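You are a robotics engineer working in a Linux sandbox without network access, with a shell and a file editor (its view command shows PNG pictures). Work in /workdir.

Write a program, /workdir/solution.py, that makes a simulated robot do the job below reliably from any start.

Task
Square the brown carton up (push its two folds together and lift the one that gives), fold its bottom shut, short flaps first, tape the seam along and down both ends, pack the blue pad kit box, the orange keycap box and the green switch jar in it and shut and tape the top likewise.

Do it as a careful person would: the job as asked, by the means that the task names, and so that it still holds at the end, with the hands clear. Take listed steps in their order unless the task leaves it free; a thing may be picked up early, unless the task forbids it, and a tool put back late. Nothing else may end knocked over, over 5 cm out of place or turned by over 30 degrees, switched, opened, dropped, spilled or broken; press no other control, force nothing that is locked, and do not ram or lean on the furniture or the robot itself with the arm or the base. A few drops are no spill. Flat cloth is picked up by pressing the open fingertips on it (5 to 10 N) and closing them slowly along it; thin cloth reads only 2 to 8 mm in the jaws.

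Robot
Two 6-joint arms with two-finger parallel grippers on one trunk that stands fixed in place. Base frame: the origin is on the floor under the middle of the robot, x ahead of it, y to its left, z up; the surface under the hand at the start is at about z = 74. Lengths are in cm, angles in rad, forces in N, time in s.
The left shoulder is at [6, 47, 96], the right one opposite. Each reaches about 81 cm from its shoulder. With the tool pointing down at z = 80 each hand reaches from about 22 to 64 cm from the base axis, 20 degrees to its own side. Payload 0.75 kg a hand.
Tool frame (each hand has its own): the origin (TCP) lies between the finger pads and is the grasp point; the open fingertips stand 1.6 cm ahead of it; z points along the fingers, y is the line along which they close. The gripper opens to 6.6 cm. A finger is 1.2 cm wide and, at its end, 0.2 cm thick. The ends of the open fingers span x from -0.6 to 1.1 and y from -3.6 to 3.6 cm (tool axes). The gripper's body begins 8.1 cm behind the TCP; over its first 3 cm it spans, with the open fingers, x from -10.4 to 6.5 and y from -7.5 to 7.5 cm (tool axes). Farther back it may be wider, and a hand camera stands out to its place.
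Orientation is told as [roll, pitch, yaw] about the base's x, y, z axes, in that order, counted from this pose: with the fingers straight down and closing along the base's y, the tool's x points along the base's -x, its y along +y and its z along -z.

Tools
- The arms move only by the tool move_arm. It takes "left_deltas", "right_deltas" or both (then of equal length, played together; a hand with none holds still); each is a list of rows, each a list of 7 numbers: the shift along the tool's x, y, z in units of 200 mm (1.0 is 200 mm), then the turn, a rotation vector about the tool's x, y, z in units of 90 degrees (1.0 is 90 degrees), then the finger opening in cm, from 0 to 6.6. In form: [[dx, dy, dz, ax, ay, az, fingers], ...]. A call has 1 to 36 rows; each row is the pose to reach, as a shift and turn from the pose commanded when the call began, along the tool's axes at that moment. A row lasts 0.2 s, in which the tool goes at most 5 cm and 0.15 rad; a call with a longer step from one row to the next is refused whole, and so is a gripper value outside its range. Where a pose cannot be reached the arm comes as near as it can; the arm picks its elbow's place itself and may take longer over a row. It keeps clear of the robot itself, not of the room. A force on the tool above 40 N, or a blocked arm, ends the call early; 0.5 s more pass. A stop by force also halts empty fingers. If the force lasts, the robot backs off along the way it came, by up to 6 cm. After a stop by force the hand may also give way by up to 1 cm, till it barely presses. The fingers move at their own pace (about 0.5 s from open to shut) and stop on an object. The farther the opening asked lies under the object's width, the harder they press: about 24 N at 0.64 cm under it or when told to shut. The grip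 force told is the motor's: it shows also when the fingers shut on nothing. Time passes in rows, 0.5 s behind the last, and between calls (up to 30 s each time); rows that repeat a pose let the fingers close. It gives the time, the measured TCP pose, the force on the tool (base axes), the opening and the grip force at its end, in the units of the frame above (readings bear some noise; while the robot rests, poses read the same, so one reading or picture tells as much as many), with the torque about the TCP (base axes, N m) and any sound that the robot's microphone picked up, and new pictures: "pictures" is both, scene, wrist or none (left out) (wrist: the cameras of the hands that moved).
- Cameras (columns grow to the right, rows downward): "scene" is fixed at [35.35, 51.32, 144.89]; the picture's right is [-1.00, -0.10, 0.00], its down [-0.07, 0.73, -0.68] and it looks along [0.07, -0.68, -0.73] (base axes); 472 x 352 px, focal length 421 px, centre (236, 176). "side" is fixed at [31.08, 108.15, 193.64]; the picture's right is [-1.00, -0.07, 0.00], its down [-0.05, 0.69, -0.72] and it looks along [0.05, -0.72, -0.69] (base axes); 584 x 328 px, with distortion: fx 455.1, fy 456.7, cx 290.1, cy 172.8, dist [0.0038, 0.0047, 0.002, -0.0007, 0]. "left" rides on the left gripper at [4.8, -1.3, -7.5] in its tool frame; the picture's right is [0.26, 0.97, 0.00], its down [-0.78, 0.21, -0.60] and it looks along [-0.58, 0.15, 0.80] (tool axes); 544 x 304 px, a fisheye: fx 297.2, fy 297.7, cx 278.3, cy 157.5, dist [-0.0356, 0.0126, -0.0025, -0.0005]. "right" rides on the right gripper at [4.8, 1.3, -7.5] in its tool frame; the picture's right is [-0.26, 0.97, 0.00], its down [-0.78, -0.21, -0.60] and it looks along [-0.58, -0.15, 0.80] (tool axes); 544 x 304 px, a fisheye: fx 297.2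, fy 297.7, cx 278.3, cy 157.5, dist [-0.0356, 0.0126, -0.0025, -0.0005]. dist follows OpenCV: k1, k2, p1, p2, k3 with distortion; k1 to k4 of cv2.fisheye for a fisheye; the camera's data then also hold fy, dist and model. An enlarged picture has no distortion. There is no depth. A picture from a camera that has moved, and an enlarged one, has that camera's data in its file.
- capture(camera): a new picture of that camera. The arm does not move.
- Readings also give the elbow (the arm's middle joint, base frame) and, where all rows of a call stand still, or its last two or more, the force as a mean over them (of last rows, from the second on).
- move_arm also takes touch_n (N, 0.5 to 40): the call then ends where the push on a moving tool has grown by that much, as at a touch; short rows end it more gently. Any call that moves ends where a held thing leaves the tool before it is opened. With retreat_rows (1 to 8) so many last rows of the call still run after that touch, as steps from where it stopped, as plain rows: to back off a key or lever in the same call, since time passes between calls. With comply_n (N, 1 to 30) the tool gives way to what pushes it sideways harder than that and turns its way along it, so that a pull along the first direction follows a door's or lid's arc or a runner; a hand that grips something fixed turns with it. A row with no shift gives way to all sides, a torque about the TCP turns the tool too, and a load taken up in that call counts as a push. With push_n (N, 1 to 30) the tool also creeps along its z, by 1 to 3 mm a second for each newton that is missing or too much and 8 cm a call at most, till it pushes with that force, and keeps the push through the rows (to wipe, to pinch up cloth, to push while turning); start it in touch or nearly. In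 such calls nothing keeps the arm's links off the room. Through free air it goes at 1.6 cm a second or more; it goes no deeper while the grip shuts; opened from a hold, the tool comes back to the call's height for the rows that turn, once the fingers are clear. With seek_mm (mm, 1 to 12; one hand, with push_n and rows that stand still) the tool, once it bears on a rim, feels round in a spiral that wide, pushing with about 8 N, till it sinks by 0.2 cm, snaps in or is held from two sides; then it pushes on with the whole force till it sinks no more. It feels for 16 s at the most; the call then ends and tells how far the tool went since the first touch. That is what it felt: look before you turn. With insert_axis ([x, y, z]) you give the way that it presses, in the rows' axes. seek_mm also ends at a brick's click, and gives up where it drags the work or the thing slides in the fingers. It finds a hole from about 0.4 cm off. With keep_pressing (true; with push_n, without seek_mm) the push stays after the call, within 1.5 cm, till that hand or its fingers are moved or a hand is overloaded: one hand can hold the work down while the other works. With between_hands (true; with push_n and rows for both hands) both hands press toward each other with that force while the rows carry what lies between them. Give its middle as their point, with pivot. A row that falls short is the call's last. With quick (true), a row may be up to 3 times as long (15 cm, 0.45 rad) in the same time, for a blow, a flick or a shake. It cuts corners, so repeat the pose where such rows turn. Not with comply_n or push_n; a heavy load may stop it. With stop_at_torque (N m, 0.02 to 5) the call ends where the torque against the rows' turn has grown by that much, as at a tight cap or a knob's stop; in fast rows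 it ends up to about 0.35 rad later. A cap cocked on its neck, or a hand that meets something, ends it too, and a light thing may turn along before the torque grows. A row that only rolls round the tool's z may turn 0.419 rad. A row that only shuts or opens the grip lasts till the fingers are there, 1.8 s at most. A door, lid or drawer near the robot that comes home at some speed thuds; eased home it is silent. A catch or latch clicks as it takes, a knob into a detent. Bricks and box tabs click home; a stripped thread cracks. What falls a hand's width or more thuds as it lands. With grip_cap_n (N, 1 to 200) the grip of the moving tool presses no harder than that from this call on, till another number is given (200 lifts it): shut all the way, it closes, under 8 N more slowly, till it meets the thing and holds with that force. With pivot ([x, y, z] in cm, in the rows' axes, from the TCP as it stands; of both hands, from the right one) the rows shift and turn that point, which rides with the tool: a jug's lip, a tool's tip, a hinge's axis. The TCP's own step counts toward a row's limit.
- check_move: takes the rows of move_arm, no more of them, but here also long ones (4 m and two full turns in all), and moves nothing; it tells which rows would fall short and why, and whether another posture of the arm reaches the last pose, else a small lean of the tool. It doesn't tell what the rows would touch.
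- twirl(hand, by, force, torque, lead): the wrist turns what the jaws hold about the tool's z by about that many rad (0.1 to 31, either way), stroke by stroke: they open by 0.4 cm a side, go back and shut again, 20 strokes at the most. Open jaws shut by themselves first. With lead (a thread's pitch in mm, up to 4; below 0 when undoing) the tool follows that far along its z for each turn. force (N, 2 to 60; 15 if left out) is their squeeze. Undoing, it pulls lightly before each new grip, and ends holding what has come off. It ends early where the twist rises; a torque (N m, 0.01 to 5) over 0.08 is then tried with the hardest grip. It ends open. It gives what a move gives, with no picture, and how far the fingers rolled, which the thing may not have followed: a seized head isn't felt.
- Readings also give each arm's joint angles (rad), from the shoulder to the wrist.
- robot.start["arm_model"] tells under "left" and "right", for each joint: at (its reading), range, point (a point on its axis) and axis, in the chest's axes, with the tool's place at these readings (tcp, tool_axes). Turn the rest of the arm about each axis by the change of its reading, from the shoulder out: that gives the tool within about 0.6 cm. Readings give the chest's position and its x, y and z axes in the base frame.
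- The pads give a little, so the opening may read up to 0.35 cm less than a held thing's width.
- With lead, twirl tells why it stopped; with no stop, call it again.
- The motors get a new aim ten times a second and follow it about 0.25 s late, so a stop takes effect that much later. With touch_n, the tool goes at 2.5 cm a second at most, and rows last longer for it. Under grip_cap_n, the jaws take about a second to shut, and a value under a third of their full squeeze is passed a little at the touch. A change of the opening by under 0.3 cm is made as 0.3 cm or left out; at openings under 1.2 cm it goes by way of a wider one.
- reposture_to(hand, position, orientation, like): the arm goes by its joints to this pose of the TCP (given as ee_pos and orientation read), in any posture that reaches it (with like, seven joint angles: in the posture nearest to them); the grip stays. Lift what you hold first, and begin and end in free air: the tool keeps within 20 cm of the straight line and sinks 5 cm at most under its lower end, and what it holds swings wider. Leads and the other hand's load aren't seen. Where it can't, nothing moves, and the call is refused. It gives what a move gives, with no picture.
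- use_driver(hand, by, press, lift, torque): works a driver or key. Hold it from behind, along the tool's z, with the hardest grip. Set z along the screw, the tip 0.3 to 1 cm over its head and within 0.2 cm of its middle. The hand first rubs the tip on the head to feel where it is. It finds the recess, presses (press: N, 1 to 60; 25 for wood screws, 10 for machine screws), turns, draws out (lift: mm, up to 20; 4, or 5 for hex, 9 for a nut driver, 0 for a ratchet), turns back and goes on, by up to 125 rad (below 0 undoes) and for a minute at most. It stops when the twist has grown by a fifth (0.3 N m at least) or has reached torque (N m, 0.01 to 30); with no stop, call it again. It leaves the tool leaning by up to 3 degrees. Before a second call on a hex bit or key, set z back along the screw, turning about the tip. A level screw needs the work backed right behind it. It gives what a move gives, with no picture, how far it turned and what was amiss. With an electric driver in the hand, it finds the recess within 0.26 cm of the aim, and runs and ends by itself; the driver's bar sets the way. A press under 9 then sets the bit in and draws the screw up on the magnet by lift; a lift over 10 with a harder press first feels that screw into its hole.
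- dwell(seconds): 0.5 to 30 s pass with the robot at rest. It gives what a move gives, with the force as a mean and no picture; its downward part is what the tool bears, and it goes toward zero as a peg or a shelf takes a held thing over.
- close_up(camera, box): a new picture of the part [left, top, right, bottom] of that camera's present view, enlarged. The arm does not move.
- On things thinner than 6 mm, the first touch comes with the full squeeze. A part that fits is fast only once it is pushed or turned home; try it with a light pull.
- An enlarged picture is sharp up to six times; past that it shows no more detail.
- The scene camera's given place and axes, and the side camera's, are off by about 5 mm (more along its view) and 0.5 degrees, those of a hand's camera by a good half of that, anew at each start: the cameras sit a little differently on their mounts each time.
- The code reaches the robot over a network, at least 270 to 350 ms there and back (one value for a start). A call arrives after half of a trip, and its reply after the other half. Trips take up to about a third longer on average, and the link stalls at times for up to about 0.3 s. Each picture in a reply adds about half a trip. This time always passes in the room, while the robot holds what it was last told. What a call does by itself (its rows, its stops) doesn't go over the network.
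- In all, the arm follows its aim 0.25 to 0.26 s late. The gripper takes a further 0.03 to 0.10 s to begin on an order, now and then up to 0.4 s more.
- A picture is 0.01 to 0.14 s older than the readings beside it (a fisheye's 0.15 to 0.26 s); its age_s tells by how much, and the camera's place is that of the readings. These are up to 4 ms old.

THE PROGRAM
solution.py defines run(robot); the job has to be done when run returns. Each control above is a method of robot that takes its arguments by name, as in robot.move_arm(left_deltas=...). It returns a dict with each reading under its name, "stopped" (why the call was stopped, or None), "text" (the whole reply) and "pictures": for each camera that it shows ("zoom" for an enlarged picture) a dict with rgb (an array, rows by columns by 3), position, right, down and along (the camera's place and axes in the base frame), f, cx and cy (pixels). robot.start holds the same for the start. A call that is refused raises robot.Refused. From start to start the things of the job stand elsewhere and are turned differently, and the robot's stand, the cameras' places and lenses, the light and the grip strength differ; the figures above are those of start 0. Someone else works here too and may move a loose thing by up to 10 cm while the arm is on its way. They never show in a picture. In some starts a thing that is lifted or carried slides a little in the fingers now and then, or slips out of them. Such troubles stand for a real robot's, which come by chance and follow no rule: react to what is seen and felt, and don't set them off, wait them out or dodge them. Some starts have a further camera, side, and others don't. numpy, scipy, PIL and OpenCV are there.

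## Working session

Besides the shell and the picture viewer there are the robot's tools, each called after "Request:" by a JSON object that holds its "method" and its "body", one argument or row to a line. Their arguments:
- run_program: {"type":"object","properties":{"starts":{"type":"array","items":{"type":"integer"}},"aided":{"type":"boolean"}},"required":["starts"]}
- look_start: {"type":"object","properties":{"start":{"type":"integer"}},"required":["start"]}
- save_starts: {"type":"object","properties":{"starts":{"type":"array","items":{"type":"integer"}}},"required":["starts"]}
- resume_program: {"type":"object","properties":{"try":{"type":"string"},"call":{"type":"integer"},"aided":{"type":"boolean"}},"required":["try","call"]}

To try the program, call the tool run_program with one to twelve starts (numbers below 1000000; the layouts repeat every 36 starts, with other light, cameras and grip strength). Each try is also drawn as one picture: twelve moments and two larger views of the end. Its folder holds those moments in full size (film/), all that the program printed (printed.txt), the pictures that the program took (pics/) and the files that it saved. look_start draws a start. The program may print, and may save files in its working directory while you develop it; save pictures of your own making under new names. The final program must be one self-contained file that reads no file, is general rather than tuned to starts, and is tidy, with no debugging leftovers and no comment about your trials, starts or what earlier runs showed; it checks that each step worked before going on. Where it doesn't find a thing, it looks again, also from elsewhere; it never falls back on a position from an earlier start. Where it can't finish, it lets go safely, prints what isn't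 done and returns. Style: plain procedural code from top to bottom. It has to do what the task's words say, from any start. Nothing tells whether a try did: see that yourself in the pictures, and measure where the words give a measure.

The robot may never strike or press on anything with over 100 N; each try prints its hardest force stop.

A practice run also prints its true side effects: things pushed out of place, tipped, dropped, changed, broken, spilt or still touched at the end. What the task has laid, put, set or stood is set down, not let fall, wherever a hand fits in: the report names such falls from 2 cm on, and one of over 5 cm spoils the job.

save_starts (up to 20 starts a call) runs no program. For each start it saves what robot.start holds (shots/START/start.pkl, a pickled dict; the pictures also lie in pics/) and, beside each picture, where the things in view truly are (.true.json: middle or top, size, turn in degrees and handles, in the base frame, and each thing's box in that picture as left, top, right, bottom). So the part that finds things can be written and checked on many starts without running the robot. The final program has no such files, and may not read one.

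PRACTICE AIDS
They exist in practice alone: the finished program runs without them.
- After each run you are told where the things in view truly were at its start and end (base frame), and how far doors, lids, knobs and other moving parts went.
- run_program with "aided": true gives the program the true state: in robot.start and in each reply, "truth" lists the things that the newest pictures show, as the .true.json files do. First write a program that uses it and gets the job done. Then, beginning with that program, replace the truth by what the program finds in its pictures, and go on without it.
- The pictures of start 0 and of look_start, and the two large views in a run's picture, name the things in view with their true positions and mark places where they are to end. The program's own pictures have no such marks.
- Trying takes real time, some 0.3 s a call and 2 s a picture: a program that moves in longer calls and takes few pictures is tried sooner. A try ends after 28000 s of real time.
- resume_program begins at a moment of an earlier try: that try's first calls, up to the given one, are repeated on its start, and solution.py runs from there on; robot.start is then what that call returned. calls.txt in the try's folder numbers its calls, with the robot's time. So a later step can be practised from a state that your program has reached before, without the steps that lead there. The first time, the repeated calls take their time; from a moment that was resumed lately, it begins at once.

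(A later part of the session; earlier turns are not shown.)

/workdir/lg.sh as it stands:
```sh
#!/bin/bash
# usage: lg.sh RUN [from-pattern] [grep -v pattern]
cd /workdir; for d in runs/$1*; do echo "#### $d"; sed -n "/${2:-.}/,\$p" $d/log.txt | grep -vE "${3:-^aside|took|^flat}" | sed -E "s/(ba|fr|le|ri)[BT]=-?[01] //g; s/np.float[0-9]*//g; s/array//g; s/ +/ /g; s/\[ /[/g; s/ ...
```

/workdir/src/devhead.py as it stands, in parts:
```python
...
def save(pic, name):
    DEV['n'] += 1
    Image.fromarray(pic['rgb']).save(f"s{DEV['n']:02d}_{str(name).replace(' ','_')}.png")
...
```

View /tmp/a.png

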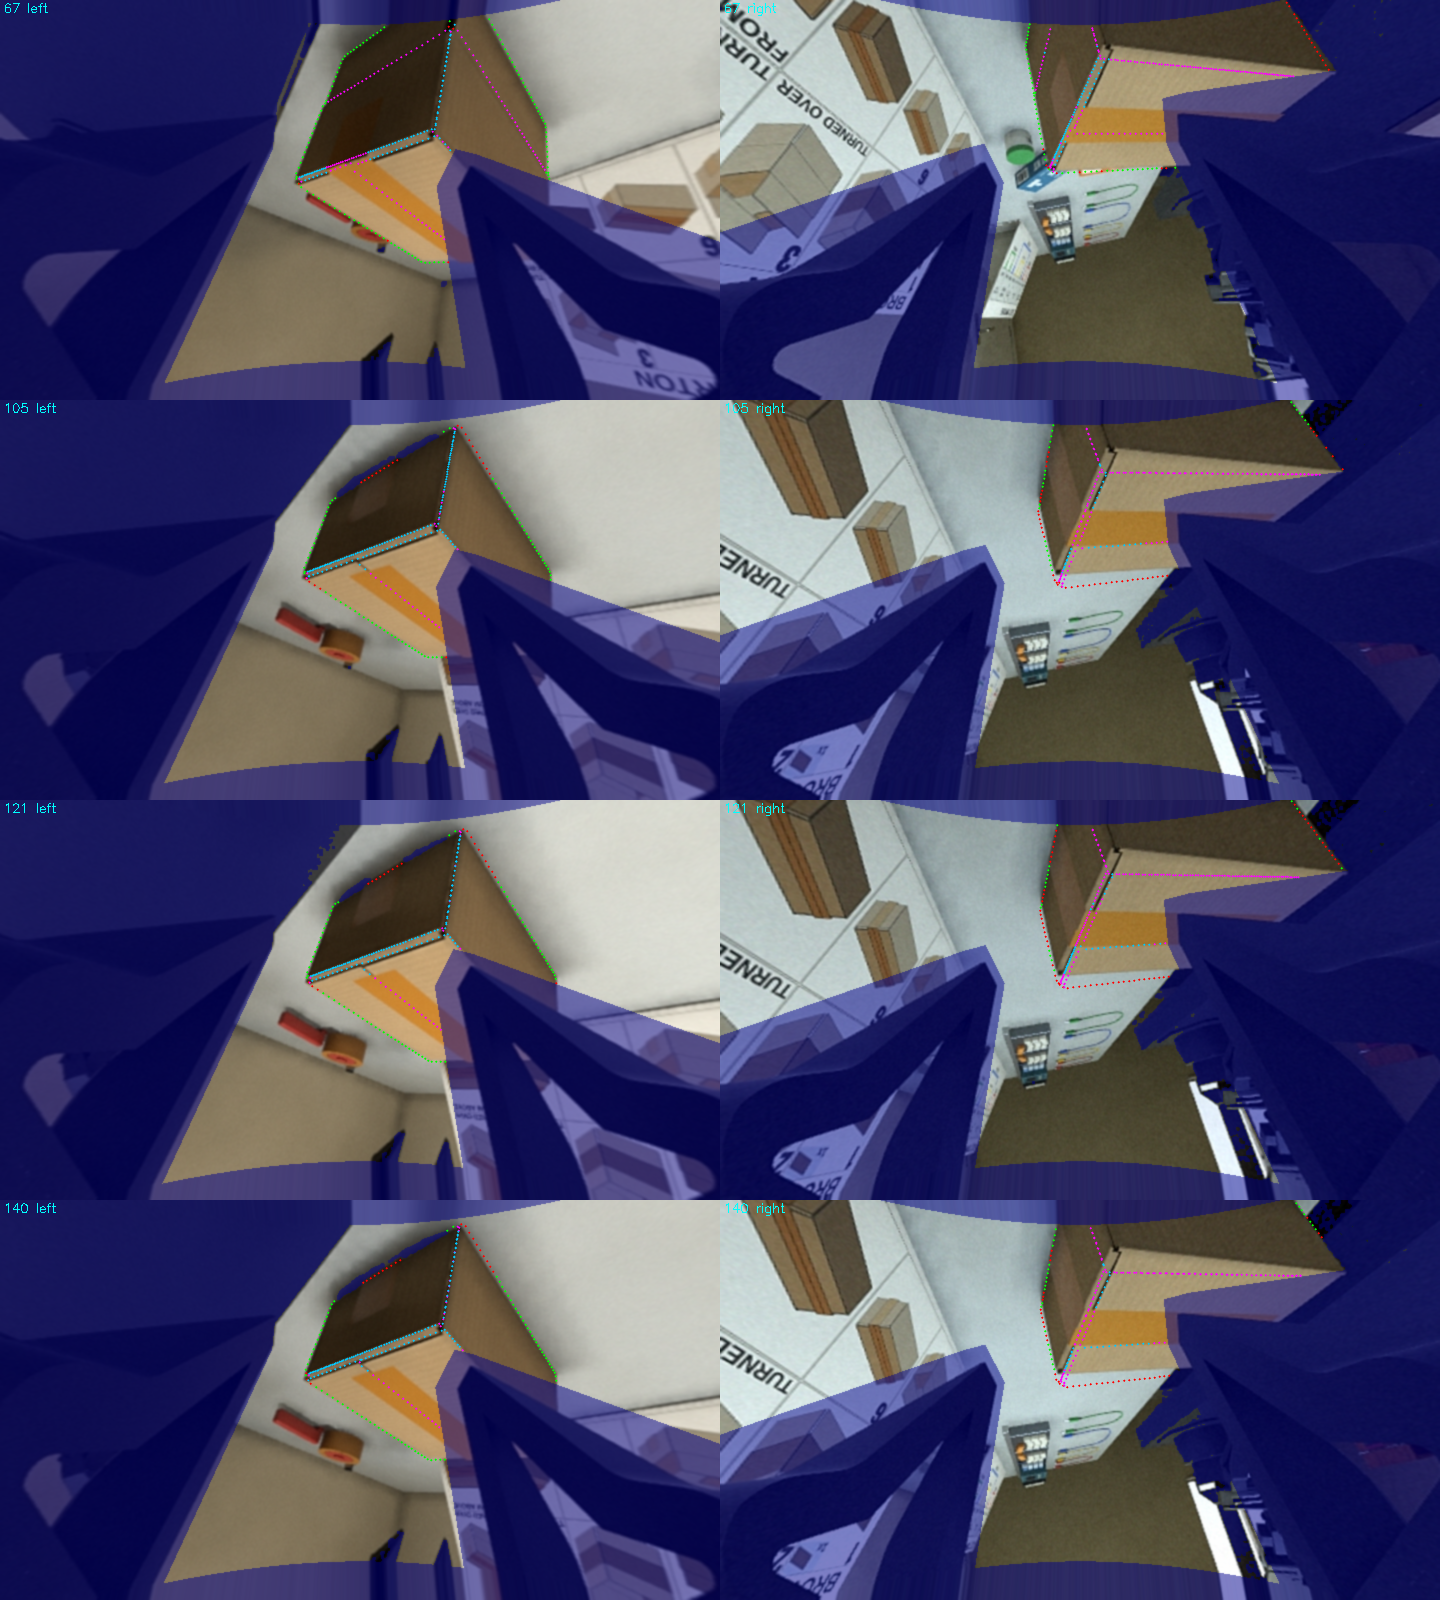

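```bash
cd /workdir && ./lg.sh 090_start201 | grep -B4 -A3 STOPPED | cut -c1-120; ./lg.sh 090_start206 | grep -B12 -A8 "STOPPED 233" | cut -c1-170;  ./lg.sh 090_start206 | grep -B12 -A40 "STOPPED 519" | cut -c1-170
```

```text
== ready call 1476 t=2187
 #94 gun (([41 , -48.9]), -18, 0) err [0.1 -0.4] 0 tilt 0
 #95 gun (([40.8, -49.4]), -16, 0) err [-0.1 -0.9] 2 tilt 0
 #96 gun (([40.8, -48.6]), -16, 0) err [-0.1 -0.1] 2 tilt 0
 STOPPED 1500 stopped in row 5 (right hand): the force on the tool passed its limit at 52 N (the readings are from after
 gun up r p=[36.1 -49.3 80.3] err=[0 0 -0] F=[2 1 1] o=4.98 g=0.0
 #97 gun (([42.1, -48.9]), -18, 0) err [0 -0.4] 0 tilt 0
 #98 gun (([42 , -49.3]), -16, 0) err [-0.1 -0.8] 2 tilt 0
 #99 gun (([41.8, -48.6]), -16, 0) err [-0.3 -0.1] 2 tilt 0
 STOPPED 1523 stopped in row 4 (right hand): the force on the tool passed its limit at 48 N (the readings are from after
 gun up r p=[37 -49.3 80.4] err=[-0.1 0 0 ] F=[2 0 0] o=4.98 g=0.4
 #100 gun (([43.1, -48.8]), -18, 0) err [0.1 -0.4] 0 tilt 0
 #101 gun (([42.9, -49.2]), -17, 0) err [-0.1 -0.8] 1 tilt 0
--
== ready call 1804 t=2678
 #116 gun (([40.6, -48.8]), -19, 0) err [-0.2 -0.4] 0 tilt 0
 #117 gun (([40.8, -49.4]), -17, 0) err [0 -1] 2 tilt 0
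 #118 gun (([41.6, -48.9]), -17, 0) err [0.8 -0.5] 2 tilt 0
 STOPPED 1828 stopped in row 4 (right hand): the force on the tool passed its limit at 45 N (the readings are from after
 gun up r p=[36.1 -49.2 80.4] err=[0 0 0] F=[3 -1 -0] o=4.98 g=0.1
 #119 gun (([41.9, -48.3]), -19, 0) err [-0.1 0 ] 0 tilt 0
 #120 gun (([42 , -49.3]), -17, 0) err [0 -1] 2 tilt 0
35: t=241 c=[37.9 -8.9 78.6] az=-89 w=[1 0 -0] leW=34 
 #13 tube [37.4 -10.6 -89.7 24.4] share 0.85
 err [0.4 -0.1 -0.3 0.3] w [1 0 -0]
== tube call 186 t=263
 press l p=[29.2 -3 76.6] err=[-0.4 0 0.8] F=[-4 10 13] o=0.0 g=25.8
 press r p=[32.9 -31.1 76.7] err=[0.1 -0.2 0.5] F=[-3 -2 20] o=0.0 g=25.9
 dragged l p=[29.5 4.4 76.7] err=[0 -0.8 0.9] F=[2 -6 4] o=0.0 g=25.7
 dragged r p=[33.6 -23.5 76.7] err=[1 -0.8 0.6] F=[-2 -12 15] o=0.0 g=25.6
 #14 tube [38.4 -2.3 -91.6 4.3] share 0.90
 err [0.6 -0.4 0.1 1.3] w [1 0 -0]
== tube call 212 t=305
lift [-0.17, -0.19] 1.55 0
 STOPPED 233 stopped in row 2 (right hand): the force on the tool passed its limit at 45 N (the readings are from after the
hover [(0.04), (0.07)] span 41.0
given 1.23
 35 l p=[36.9 9.4 75.2] err=[0.9 0.8 0.2] F=[4 -1 1] o=0.0 g=25.3
 35 r p=[35.5 -27.4 83.5] err=[0.4 -1.4 -0.1] F=[0 -7 -2] o=1.5 g=0.0
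35: t=346 c=[38.2 -8.7 78.7] az=-91 w=[1 0 -0] leW=35 
 #15 tube [38.1 -2.3 -91.8 30.7] share 0.88
 err [0.3 -0.2 -0.1 0.4] w [1 0 -0]
== tube call 250 t=367
 on e=[1.8 -0.7 -0.2] F=[13 6 0] roller [12.6 -0.4 -1.7 -1.7 17.7] box [0 0.6 -0.1]
 TEXT 501 heard: rip
 on e=[0.4 0 2.8] F=[-5 -5 6] roller [9.2 1.3 1.1 -4.3 12.1] box [0.1 0.6 -0.1]
 #28 front [9.2 0.9 1 -1.5 12 ] share 0.00 err [-0.2 -0.5 -0.1 2.9 -0.6]
 TEXT 510 heard: rip, rip
 along e=[0.6 -0.1 2.8] F=[6 2 14] roller [3.8 0 1 -4.4 12.6] box [0.1 0.6 -0.1]
 TEXT 514 heard: rip, rip, rip, rip
 along e=[0.6 0 3 ] F=[5 2 15] roller [-7.8 -0.2 1 -3.7 12.2] box [0.1 0.6 -0.1]
== taped call 517 t=780
 TEXT 518 heard: snap
 TEXT 519 heard: thud
 TEXT 519 stopped in row 11 (right hand): the held thing left the tool; the commanded pose is now the measured one
 STOPPED 519 stopped in row 11 (right hand): the held thing left the tool; the commanded pose is now the measured one
 #31 gun (([53.3, -25.6]), 143, 0) err [-0.1 -0.4] 1 tilt 0
 gun off home [14.1 21.9] 165
 #32 gun (([53.3, -25.6]), 143, 0) err [-0.1 -0.4] 1 tilt 0
 #33 gun (([53 , -25.1]), 143, 0) err [-0.4 0.1] 1 tilt 0
 #34 gun (([52.6, -24.8]), 143, 0) err [-0.8 0.4] 1 tilt 0
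 LIMIT 563 right ['far'] [58.1 -26.8 81.6] [0.28, 1.11, 0.58, 0.24, 1.64, 0.93] 59.5
 LIMIT 563 right [1, 'far'] [58 -26.7 82.8] [0.27, 1.19, 0.39, 0.31, 1.79, 0.95] 60.3
 TEXT 564 right hand out of reach, approached as far as the arm can: row 6 (row 6: joint 2 at its end (1 is at the shoulder); short by 0.5 cm and 0.03
 LIMIT 564 right [1, 'far'] [57.8 -26.5 82.6] [0.26, 1.24, 0.29, 0.33, 1.85, 0.96] 60.5
 gun up r p=[57.8 -26.6 82.6] err=[0 -0.1 -0.1] F=[-11 -2 -3] o=2.17 g=32.2
 LIMIT 565 right ['far'] [57.7 -26.5 85.4] [0.25, 1.08, 0.52, 0.35, 1.74, 0.9] 59.8
 #35 gun (([36.8, -48.3]), -31, 0) None
 gun off home [-2.4 -0.8] -9
 #36 standing [36.9 -3 -0.5 88.8 90 90 90 90 ] share 0.86
 err [-0.2 -0.2 0.1 -2.4 -0.7 -0.5 -0.3 -0.4] w [0 0 -1]
 LIMIT 592 right ['far'] [43.5 -13.2 108.2] [0.59, 0.63, 0.61, 0.4, 1.92, -0.95] 59.3
 LIMIT 594 right ['far'] [52.7 -15 100.5] [0.44, 1.01, 0.21, 0.52, 2.02, -1.39] 62.7
 LIMIT 595 right ['far'] [51 -15.9 99.5] [0.44, 0.95, 0.33, 0.5, 1.96, -1.42] 60.4
 marks 26 26 27 23 | 84 87 86 86 85 84 83 82 81 80 79 77 74 72 69 66 77 89 88 87 86 86 52 9 | 1 0 0 0
closed: t=910 c=[37.1 -2.9 86.6] az=179 w=[0 0 -1] baB=90 frB=90 leB=90 leW=89 riB=91 
missing ['near end']
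== closed call 603 t=910
placed? [1.9 3 ] -166
 LIMIT 603 right ['far'] [50.4 -15.5 99.8] [0.46, 0.9, 0.41, 0.48, 1.93, -1.34] 60.2
 press l p=[44.5 2.6 93.4] err=[0.2 0 0.4] F=[1 -2 10] o=0.0 g=25.6
 press r p=[29.5 -8.1 93.6] err=[-0.2 0.1 0.8] F=[0 2 15] o=0.0 g=25.8
 dragged l p=[35.8 4 93.4] err=[1.2 0.2 0.5] F=[8 -7 4] o=0.0 g=25.4
 dragged r p=[35.1 -14.6 93.5] err=[-0.5 0.7 0.7] F=[-9 -5 6] o=0.0 g=26.0
 #38 standing [35.1 -5.8 -128.1 89 90 90 90 90 ] share 0.82
 err [-0.3 0 0.1 -2.2 -0.3 -0.7 -0.3 -0.3] w [0 0 -1]
placed? [0.1 0.2] -114
 press l p=[36 3.8 93.4] err=[0.2 -0.2 0.6] F=[1 0 10] o=0.0 g=23.9
 press r p=[34.6 -15.5 93.5] err=[0.3 -0.1 1 ] F=[-2 -2 15] o=0.0 g=25.7
 dragged l p=[28.7 0.1 93.4] err=[1.1 0.3 0.7] F=[0 9 4] o=0.0 g=24.1
 dragged r p=[42.9 -12.1 93.5] err=[0.5 -0.4 1 ] F=[-7 -10 6] o=0.0 g=26.2
 #39 standing [35.5 -6 -76.5 89 90 90 90 90 ] share 0.85
 err [-0.5 -0.2 0.1 -2.2 -0.2 -0.7 -0.3 -0.3] w [0 0 -1]
placed? [0.5 0 ] -63
 press l p=[38.8 3.1 93.4] err=[0.2 -0.1 0.7] F=[0 2 12] o=0.0 g=26.3
 press r p=[33 -14.9 93.5] err=[0.5 0.1 0.7] F=[-1 -3 10] o=0.0 g=26.0
```

```bash
cd /workdir && ./lg.sh 090_start201 | sed -n '/== cleared/,/== standing/p' | cut -c1-140 | head -90; cat t70.py
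```

```text
== cleared call 178 t=252
 #22 tube [33 -5.4 -89.7 3.4] share 0.90
 err [0.7 -0.1 -0.3 1.4] w [1 0 -0]
== tube call 187 t=261
 press r p=[36.2 -12.7 76.7] err=[0.1 0.1 0.8] F=[-4 -6 11] o=0.0 g=25.9
 dragged r p=[44 -10.6 76.7] err=[0 0.6 0.8] F=[-8 -5 7] o=0.0 g=25.5
 #23 tube [38.5 -4.3 -79.9 3.5] share 0.96
 err [0.8 0 -0.3 1.5] w [1 0.2 0 ]
== tube call 213 t=301
 press l p=[29.7 1.5 76.7] err=[-0.1 0 0.5] F=[-3 5 11] o=0.0 g=23.4
 press r p=[37.2 -25.4 76.6] err=[-0.2 -0.2 0.4] F=[-2 -2 16] o=0.0 g=25.0
 dragged l p=[31.1 2.8 76.5] err=[0.5 -0.2 0.3] F=[6 -9 1] o=0.0 g=23.0
 dragged r p=[34.6 -25.1 76.7] err=[1 -0.4 0.6] F=[7 0 6] o=0.0 g=24.7
 #24 tube [38.8 -4.3 -90.1 3.3] share 0.95
 err [0.8 -0.2 -0.7 1.3] w [1 0 -0]
== tube call 237 t=340
lift [0.24, -0.37] 1.3 0
hover [(0.01), (0.07)] span 39.53
given 1.43
 35 l p=[37.2 7.4 75.6] err=[1.1 0.8 0.2] F=[4 2 4] o=0.0 g=25.2
 35 r p=[37.1 -29.4 83.7] err=[1 -1.4 0.2] F=[0 -10 -0] o=1.23 g=0.1
35: t=382 c=[38.8 -10.9 78.8] az=-89 w=[1 0 -0] leW=36 
 #25 tube [32.9 -10.1 -75.9 25.7] share 0.84
 err [0.6 0.1 -0.3 0.2] w [1 0.2 0 ]
== tube call 277 t=404
 press r p=[37.1 -15.6 76.7] err=[0.2 0 0.6] F=[-5 -5 15] o=0.0 g=25.3
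 dragged r p=[42.9 -9.8 76.7] err=[0.4 0 0.5] F=[-6 -8 9] o=0.0 g=25.8
 #26 tube [38.8 -4.2 -75.3 4.5] share 0.97
 err [0.7 -0.1 -0.5 1.2] w [1 0.3 0 ]
== tube call 300 t=442
 press l p=[29.5 0.7 76.4] err=[-0.1 -0.1 0.3] F=[-1 1 10] o=0.0 g=22.3
 press r p=[39.7 -25.2 76.7] err=[0.4 -0.1 0.8] F=[-3 -2 16] o=0.0 g=26.0
 dragged l p=[31 2.8 76.4] err=[0.3 -0.2 0.3] F=[4 -6 2] o=0.0 g=22.3
 dragged r p=[34.9 -25 76.7] err=[1.3 -0.3 0.8] F=[8 -1 5] o=0.0 g=25.3
 #27 tube [38.9 -4.2 -89.5 4.2] share 0.98
 err [0.8 -0.2 -0.6 1.1] w [1 0 -0]
== tube call 325 t=482
lift [0.25, -0.34] 1.55 0
hover [(0.01), (0.11)] span 39.6
given 1.44
 35 l p=[37.6 7.6 75.6] err=[1.4 0.9 0.2] F=[6 0 1] o=0.0 g=25.2
 35 r p=[37.7 -29.3 83.6] err=[1.2 -1.3 0.2] F=[-1 -11 2] o=1.46 g=0.0
35: t=523 c=[39.1 -10.7 78.9] az=-89 w=[1 0 -0] leW=36 
 #28 tube [38.7 -4.4 -90.7 32 ] share 0.84
 err [0.5 -0.1 -0.1 0.1] w [1 0 -0]
== tube call 364 t=545
 90 r p=[36.8 -14.4 91.5] err=[0.9 0 1.2] F=[-4 -8 12] o=4.38 g=0.0
90: t=576 c=[38.8 -4.3 82 ] az=-90 w=[1 0 -0] leW=92 
press -0.6
 136 r p=[36 -5.5 85.7] err=[-0.1 0 -0.2] F=[-5 -6 4] o=4.47 g=0.2
136: t=590 c=[40.9 9.6 79 ] az=-103 w=[1 -0.2 0 ] leW=38 
 #29 tube [42.4 13.8 -104 35.6] share 0.35
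 err [0.2 -1.7 -1.4 -2 ] w [1 -0.2 0 ]
 #30 tube [42.9 14.9 -103.6 38 ] share 0.73
 err [0.7 -0.6 -0.9 0.4] w [1 -0.2 0 ]
== tube call 417 t=626
 press l p=[37.2 23.7 76.5] err=[0.1 -0.1 0.6] F=[-2 4 19] o=0.0 g=25.4
 press r p=[33.7 -3.8 76.7] err=[0.1 -0.1 0.8] F=[-2 -6 13] o=0.0 g=25.8
 dragged l p=[31.8 3.3 76.5] err=[1.1 0.4 0.6] F=[-4 13 11] o=0.0 g=26.0
 dragged r p=[34.3 -24.1 76.7] err=[0.7 0.6 0.8] F=[4 5 5] o=0.0 g=25.3
 #31 tube [38.3 -3.5 -89.8 8.1] share 0.89
 err [0.6 -0.1 -0.4 0.7] w [1 0 -0]
== tube call 443 t=674
lift [0.25, -0.36] 1.05 0
hover [(0.03), (0.12)] span 39.17
given 1.91
 35 l p=[37 8.1 75.6] err=[1.3 0.7 0.2] F=[6 -3 -3] o=0.0 g=25.8
 35 r p=[36.3 -27.8 83.5] err=[0.6 -0.7 0 ] F=[1 -6 -2] o=1.0 g=0.1
35: t=715 c=[38.3 -9.8 79.5] az=-89 w=[1 0 -0] leW=42 
 #32 tube [37.9 -3.9 -89.5 31 ] share 0.82
 err [0.5 0 -0.7 0.2] w [1 0 -0]
== tube call 482 t=737
 90 r p=[36.3 -14 91.6] err=[0.9 0.1 1.2] F=[-3 -6 12] o=4.45 g=0.1
90: t=770 c=[37.9 -4 82 ] az=-88 w=[1 0 -0] leW=92 
press -0.6
 136 r p=[36.4 -5.1 87.4] err=[1.1 0.1 1.6] F=[-3 -9 16] o=4.47 g=0.0
136: t=784 c=[37.9 -0.5 79.7] az=-89 w=[1 0 -0] leW=135 
 #33 tube [38.5 -7.2 -90 92.4] share 0.79
 err [0.5 -0.3 0 0.2] w [1 0 -0]
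== tube call 529 t=810
 pinch r p=[36.4 -6.4 90.1] err=[0 0.1 -0.1] F=[-2 -3 5] o=0.3 g=32.5
== standing call 539 t=846
from vt import *
from multiprocessing import Pool
def one(f):
    d=pickle.load(open(f,'rb')); S.clear(); S.update(d['S']); a=d['args']
    if a.get('side',0) or a.get('height')!=4: return None
    d=load(f,['right']); v=d['views'][0]; t=d['truth'].get('red tape gun'); p,r=d['pose']['right']
    c,nose=a['c'],a['nose']; out=[]
    def rel(x): return (turn(UP,-x[2])@(p-at(x,0)))[:2]
    s=see_gun(v,[np.r_[c[:2],heading(nose)]],3,0,True)
    if not s: return f,None
    x0=np.r_[s[1][:2],heading(s[2])]
    model=lambda x:[lying_gun(x,0)[k] for k in (5,2)]
    x,share,e=fit([v],model,['red','gun'],x0,vec(20,20,20),0,None,1.5)
    return f,np.r_[rel(np.r_[c[:2],heading(nose)]),rel(x0),rel(x),share,e[0][3:],rel(np.r_[t['centre'][:2],t['yaw']]) if t else (0,0)]
fs=sorted(glob.glob('/workdir/runs/086_*/data/*grip_gun.pkl'))
for r in Pool(8).map(one,fs):
    if r: print(r[0].split('/')[-3][-3:],r[0].split('/')[-1][:3],r[1] if r[1] is None else np.round(r[1],1))
```

```bash
cd /workdir && for d in runs/08[2-9]_* runs/090_*; do [ -f $d/log.txt ] && grep -h " hold l" $d/log.txt | sed -E "s/.*err=\[([^]]*)\] F=\[([^]]*)\] o=([0-9.]*) g=([0-9.]*)/\1 \2 \3 \4/" | awk -v d=${d:5} '{printf "%s z=%s Fz=%s o=%s g=%s\n", d,$3,$6,$7,$8}'; done | sort -t= -k2 -n -r | head -24; ./lg.sh 090_start202 "== standing" | head -75 | cut -c1-140
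```

```text
086_start184 z=3.2 Fz=27. o=4.38 g=8.2
083_start176 z=2.9 Fz=20. o=4.13 g=4.6
090_start202 z=2.7 Fz=22. o=4.22 g=8.3
083_start173 z=2.7 Fz=24. o=4.25 g=6.8
090_start199 z=2. Fz=11. o=3.96 g=0.1
086_start189 z=2. Fz=19. o=4.03 g=1.0
086_start189 z=2. Fz=18. o=3.94 g=0.1
090_start205 z=1.9 Fz=11. o=3.96 g=0.0
090_start203 z=1.9 Fz=11. o=3.92 g=0.1
090_start191 z=1.9 Fz=19. o=4.03 g=0.9
090_start191 z=1.9 Fz=18. o=3.99 g=0.1
086_start188 z=1.9 Fz=15. o=3.94 g=0.1
086_start184 z=1.9 Fz=14. o=3.96 g=0.0
086_start184 z=1.9 Fz=14. o=3.96 g=0.0
086_start184 z=1.9 Fz=13. o=3.92 g=0.1
083_start179 z=1.9 Fz=12. o=3.95 g=0.1
090_start202 z=1.8 Fz=10. o=3.9 g=0.2
086_start189 z=1.8 Fz=20. o=4.09 g=2.8
086_start188 z=1.8 Fz=17. o=4.0 g=1.0
086_start184 z=1.8 Fz=11. o=3.89 g=0.1
083_start174 z=1.8 Fz=10. o=3.92 g=0.1
083_start172 z=1.8 Fz=17. o=3.96 g=0.0
083_start172 z=1.8 Fz=11. o=4.0 g=0.8
083_start171 z=1.8 Fz=11. o=3.94 g=0.0
#### runs/090_start202
== standing call 423 t=674
 #23 standing [37.5 -6.9 -17.3 88.8 0.3 1.3 2.3 1 ] share 0.84
 err [-0.2 0.3 0.3 -2.2 0.1 0.9 2.1 -0.4] w [0 0 -1]
placed? [2.5 -0.9] -3
 #24 standing [35 -6.5 -17.6 88.5 0.5 1.1 2.4 1.2] share 0.86
 err [-0.5 0.2 0.4 -2.5 0.3 0.7 2.2 0.2] w [0 0 -1]
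placed? [0 -0.5] -4
 #25 standing [34.8 -6.3 -19.1 88.8 87.7 80.1 0.5 -1.4] share 0.74
 err [-0.4 0.4 0.8 -2.6 -0.7 -1.4 2 0.1] w [0 0 -1]
== shorts call 479 t=750
 #26 standing [34.5 -6.2 -18.9 88.9 88.4 82.1 0.5 -1.2] share 0.75
 err [-0.5 0.4 0.5 -2.1 -1.5 -1.9 2 0 ] w [0 0 -1]
== shorts call 502 t=784
 #27 standing [34.2 -6 -18.9 89.4 88.6 83.1 0.7 -0.9] share 0.75
 err [-0.5 0.3 0.5 -1.3 -2.2 -2 2.2 -0.2] w [0 0 -1]
== shorts call 526 t=820
 #28 standing [34.1 -6.1 -17.5 89.6 91.1 84.8 45.9 44.8] share 0.71
 err [-0.5 0.2 0.6 -0.5 0.4 -2.1 -2.8 -2.4] w [0 0 -1]
== longs call 552 t=856
placed? [-0.9 -0.1] -3
== ready call 552 t=856
 #29 gun (([51.7, -51.5]), -4, 0) err [-0.8 0 ] 2 tilt 0
 #30 gun (([54.2, -52.7]), -3, 0) err [1.7 -1.2] 3 tilt 0
 #31 gun (([54.4, -52.2]), -2, 0) err [1.9 -0.7] 4 tilt 0
 gun up r p=[48.8 -53.8 86.2] err=[-0.3 0 -0.8] F=[1 1 -9] o=2.18 g=32.7
 #32 side 0.98 [13.2 0.1 3.7 -0.7 13 ] share 0.79 err [0.1 1.1 0.4 -1.6 0.7]
 #33 side 0.94 [15 -0.1 1.7 -0.8 17.5] share 0.73 err [-0.2 1.3 0.5 -2.8 -0.5]
 hold l p=[27.8 -4.1 95 ] err=[0 -0.4 2.7] F=[-3 -1 22] o=4.22 g=8.3
== taped call 611 t=959
 LIMIT 623 right [5] [46.3 -52.9 93.7] [-0.2, 0.23, 1.69, 0.11, 1.23, 3.01] 44.5
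 #34 gun (([50.8, -51.8]), -9, 0) None
 gun off home [-2.1 0 ] -3
 #35 standing [33.4 -4.9 -20.2 89.1 90 85.7 41.7 44.7] share 0.71
 err [-0.5 0.2 0.9 -1.7 -0.5 -1.3 -0.1 -2.4] w [0 0 -1]
closed: t=1007 c=[33.9 -5.1 86.6] az=159 w=[0 0 -1] baB=47 frB=42 leB=87 leW=89 riB=90 
missing ['seam']
== closed call 644 t=1007
placed? [-1.6 1.1] -6
 press l p=[28.4 2.5 93.8] err=[0.2 -0.5 1.8] F=[-2 2 20] o=0.0 g=26.4
 press r p=[38.9 -12.2 93.6] err=[0.1 0.5 1.8] F=[-1 1 20] o=0.0 g=25.7
 dragged l p=[29.2 0.6 93.8] err=[0.4 -0.4 1.8] F=[-4 11 14] o=0.0 g=25.7
 dragged r p=[41.7 -12.5 93.6] err=[0.2 0.4 1.8] F=[-9 -7 15] o=0.0 g=26.1
 #36 standing [35.5 -6 -9.6 87.3 91.3 86.6 50.6 49.4] share 0.74
 err [-0.4 0.3 0.9 -5.3 0.8 -2.5 -2.3 -3.3] w [0 0 -1]
placed? [0.5 0 ] 4
== ready call 675 t=1051
 #37 gun (([50.7, -51.9]), -9, 0) err [-0.9 -0.4] 2 tilt 0
 #38 gun (([53.3, -52.7]), -7, 0) err [1.7 -1.2] 4 tilt 0
 #39 gun (([52 , -51.9]), -6, 0) err [0.4 -0.4] 5 tilt 0
 STOPPED 699 stopped in row 5 (right hand): the force on the tool passed its limit at 45 N (the readings are from after the
 gun up r p=[47.5 -53.6 80.4] err=[0 0 0] F=[0 -1 3] o=4.99 g=0.0
 #40 gun (([51.8, -52 ]), -9, 0) err [-0.7 -0.4] 2 tilt 0
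 #41 gun (([54.3, -52.6]), -8, 0) err [1.8 -1 ] 3 tilt 0
 #42 gun (([53.6, -51.9]), -7, 0) err [1.1 -0.3] 4 tilt 0
 gun up r p=[48.4 -53 86.2] err=[-0.2 0.1 -0.8] F=[4 0 -10] o=2.18 g=32.1
 #43 side 0.92 [13.7 1 2.7 -2.8 12.9] share 0.81 err [-0.4 1.1 0.4 -2.1 -1.2]
 #44 side 0.91 [15.1 -0.2 1.4 0 17.9] share 0.71 err [0 1.1 0.7 -2.4 -0.2]
 hold l p=[28.7 -4.9 94.1] err=[-0.1 -0.3 1.8] F=[0 -3 10] o=3.9 g=0.2
 #45 front [14.8 -2.1 1 5.6 17.8] share 0.00 err [-0.5 -1.2 0.1 3 -0.8]
 #46 front [14.3 0.8 0.6 -4.7 17 ] share 0.00 err [-0.9 0.1 -0.1 -2.9 -1.5]
 hover e=[-0.4 -0.2 0.8] F=[-10 -9 -10] roller [15.1 0.2 1.7 1.9 19.3] box [0.5 -0.7 -0.2]
== hover call 774 t=1192
 TEXT 776 heard: rip
 TEXT 777 heard: rip, rip
 wall e=[1.7 -1 0.5] F=[15 7 0] roller [12.5 0.3 -5.9 2 12.6] box [0.3 -0.9 -0.7]
 TEXT 780 heard: rip, rip, rip
 rips 8.7 0.8 1 2 3
 on e=[0.1 -0.5 2.7] F=[2 -1 5] roller [9.7 1.1 1 -0.6 13.2] box [0.2 -0.9 -0.7]
 #47 front [8.6 0.9 1.1 -3.7 12 ] share 0.00 err [-1.1 0 0.1 -3.7 -1.3]
 TEXT 789 heard: rip, rip
 along e=[0.2 -0.3 2.8] F=[5 4 10] roller [3.9 0 1 1.3 13 ] box [0.2 -0.9 -0.7]
 TEXT 793 heard: rip, rip, rip
 along e=[0.4 -0.4 3.1] F=[4 3 12] roller [-7.1 -0.7 1 1.9 13.1] box [0.2 -0.9 -0.7]
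== taped call 796 t=1239
```

```bash
cd /workdir && ls runs/089_start199 runs/089_start199/pics | head -30; wc -l runs/089_start199/calls.txt; grep -n "capture" runs/089_start199/calls.txt | tail -40 | cut -c1-90 | awk 'NR%3==0'; cat ed.py
```

```text
runs/089_start199:
calls.txt
film
film.png
pics
printed.txt
solution.py

runs/089_start199/pics:
000_left.json
000_left.png
000_right.json
000_right.png
000_scene.json
000_scene.png
000_side.json
000_side.png
008_left.json
008_left.png
009_right.json
009_right.png
010_scene.json
010_scene.png
015_left.json
015_left.png
016_right.json
016_right.png
021_left.json
021_left.png
022_right.json
356 runs/089_start199/calls.txt
29:29 47.8 s capture
55:55 89.9 s capture
84:84 134.1 s capture
105:105 167.3 s capture
129:129 207.3 s capture
163:163 267.1 s capture
211:211 343.5 s capture
227:227 384.5 s capture
257:257 428.5 s capture
282:282 465.4 s capture
303:303 497.1 s capture
324:324 529.2 s capture
352:352 571.5 s capture
import re
def sub(path, old, new, n=1):
    path='/workdir/src/'+path+'.py'; s=open(path).read()
    assert s.count(old)>=1, (path, old[:60])
    assert n!=1 or s.count(old)==1, ('many', old[:60])
    open(path,'w').write(s.replace(old,new))
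def func(path, name, new):
    path='/workdir/src/'+path+'.py'; s=open(path).read()
    m=re.search(r'^def %s\(.*?\n(?=\n\n\S|\Z|def )'%name, s, re.S|re.M)
    assert m, name
    rest=s[m.end():]
    if not new: rest=rest.lstrip('\n')
    open(path,'w').write(s[:m.start()]+new.lstrip('\n')+rest)
```

```bash
cd /workdir && sed -n 228,330p runs/089_start199/calls.txt | awk '{printf "%s:%s:%s ",$1,$2,substr($4,1,4)}'; echo; ls runs/089_start199/film; ./lg.sh 090_start199 "== standing" | head -14
```

```text
228:385.1:capt 229:389.7:move 230:391.7:move 231:392.9:move 232:394.0:move 233:395.1:move 234:396.7:move 235:398.1:move 236:399.4:move 237:400.4:move 238:401.8:move 239:403.1:move 240:404.3:move 241:405.5:move 242:406.8:move 243:408.2:move 244:409.7:move 245:411.1:move 246:412.3:move 247:413.7:move 248:415.2:move 249:416.4:move 250:417.5:move 251:418.5:move 252:422.2:move 253:425.6:move 254:426.6:repo 255:427.6:repo 256:427.9:capt 257:428.5:capt 258:429.1:capt 259:434.0:move 260:435.8:move 261:436.9:move 262:437.9:move 263:438.9:move 264:440.6:move 265:441.8:move 266:443.0:move 267:444.4:move 268:445.6:move 269:446.8:move 270:448.2:move 271:449.4:move 272:450.4:move 273:451.7:move 274:453.3:move 275:455.4:move 276:456.6:move 277:458.6:move 278:462.5:move 279:463.5:repo 280:464.5:repo 281:464.9:capt 282:465.4:capt 283:466.0:capt 284:471.1:move 285:472.9:move 286:473.9:move 287:475.0:move 288:476.0:move 289:477.5:move 290:478.9:move 291:480.1:move 292:481.3:move 293:482.6:move 294:483.9:move 295:485.3:move 296:487.2:move 297:488.5:move 298:490.4:move 299:494.1:move 300:495.2:repo 301:496.2:repo 302:496.6:capt 303:497.1:capt 304:497.7:capt 305:502.8:move 306:504.6:move 307:505.6:move 308:506.7:move 309:507.7:move 310:509.1:move 311:510.6:move 312:511.8:move 313:513.2:move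 314:514.5:move 315:515.7:move 316:517.6:move 317:519.5:move 318:520.7:move 319:522.6:move 320:526.2:move 321:527.3:repo 322:528.3:repo 323:528.6:capt 324:529.2:capt 325:529.7:capt 326:534.9:move 327:536.7:move 328:537.7:move 329:539.2:move 330:540.4:move 
00_0s.png
01_41s.png
02_76s.png
03_97s.png
04_139s.png
05_187s.png
06_261s.png
07_344s.png
08_429s.png
09_494s.png
10_530s.png
11_579s.png
#### runs/090_start199
== standing call 259 t=395
 #17 standing [39.4 -4 -17 85.7 0.1 -0.1 0.2 -1.4] share 0.77
 err [0 0.4 0.6 -8.3 0.1 -0.5 0 -0.6] w [0 0 -1]
placed? [0.6 0.1] 4
 #18 standing [39.1 -3.9 -20 87.5 93 90.7 -0.1 -1.5] share 0.80
 err [-0.2 0.7 0.4 -5.1 0.1 -1.3 1.3 0 ] w [0 0 -1]
== shorts call 300 t=446
 #19 standing [39.1 -3 -23.5 87.6 89.2 87.3 42.6 48.1] share 0.87
 err [-0.4 0.5 0 -4.8 0.6 -1.2 0 -0.2] w [0 0 -1]
== longs call 327 t=483
placed? [0.3 1.1] -3
== ready call 327 t=483
 #20 gun (([58.7, -46.9]), 5, 0) err [0 -0] 0 tilt 0
```

```bash
cd /workdir && python3 - <<'E'
from PIL import Image
import glob
fs=[f for f in sorted(glob.glob('runs/089_start199/pics/*.png')) if int(f.split('/')[-1][:3])>=225]
print([f.split('/')[-1] for f in fs])
rows=[fs[i:i+3] for i in range(0,len(fs),3)]
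M=Image.new('RGB',(544*2+408,304*len(rows)))
for j,r in enumerate(rows):
    for i,f in enumerate(r):
        im=Image.open(f); im=im.resize((int(im.width*304/im.height),304)); M.paste(im,(544*i,304*j))
M.save('/tmp/a.png')
E
```

```text
['245_left.png', '246_right.png', '247_scene.png', '263_left.png', '264_right.png', '265_scene.png', '295_left.png', '296_right.png', '297_scene.png', '321_left.png', '322_right.png', '323_scene.png', '343_left.png', '344_right.png', '345_scene.png', '365_left.png', '366_right.png', '367_scene.png', '394_left.png', '395_right.png', '396_scene.png']
```

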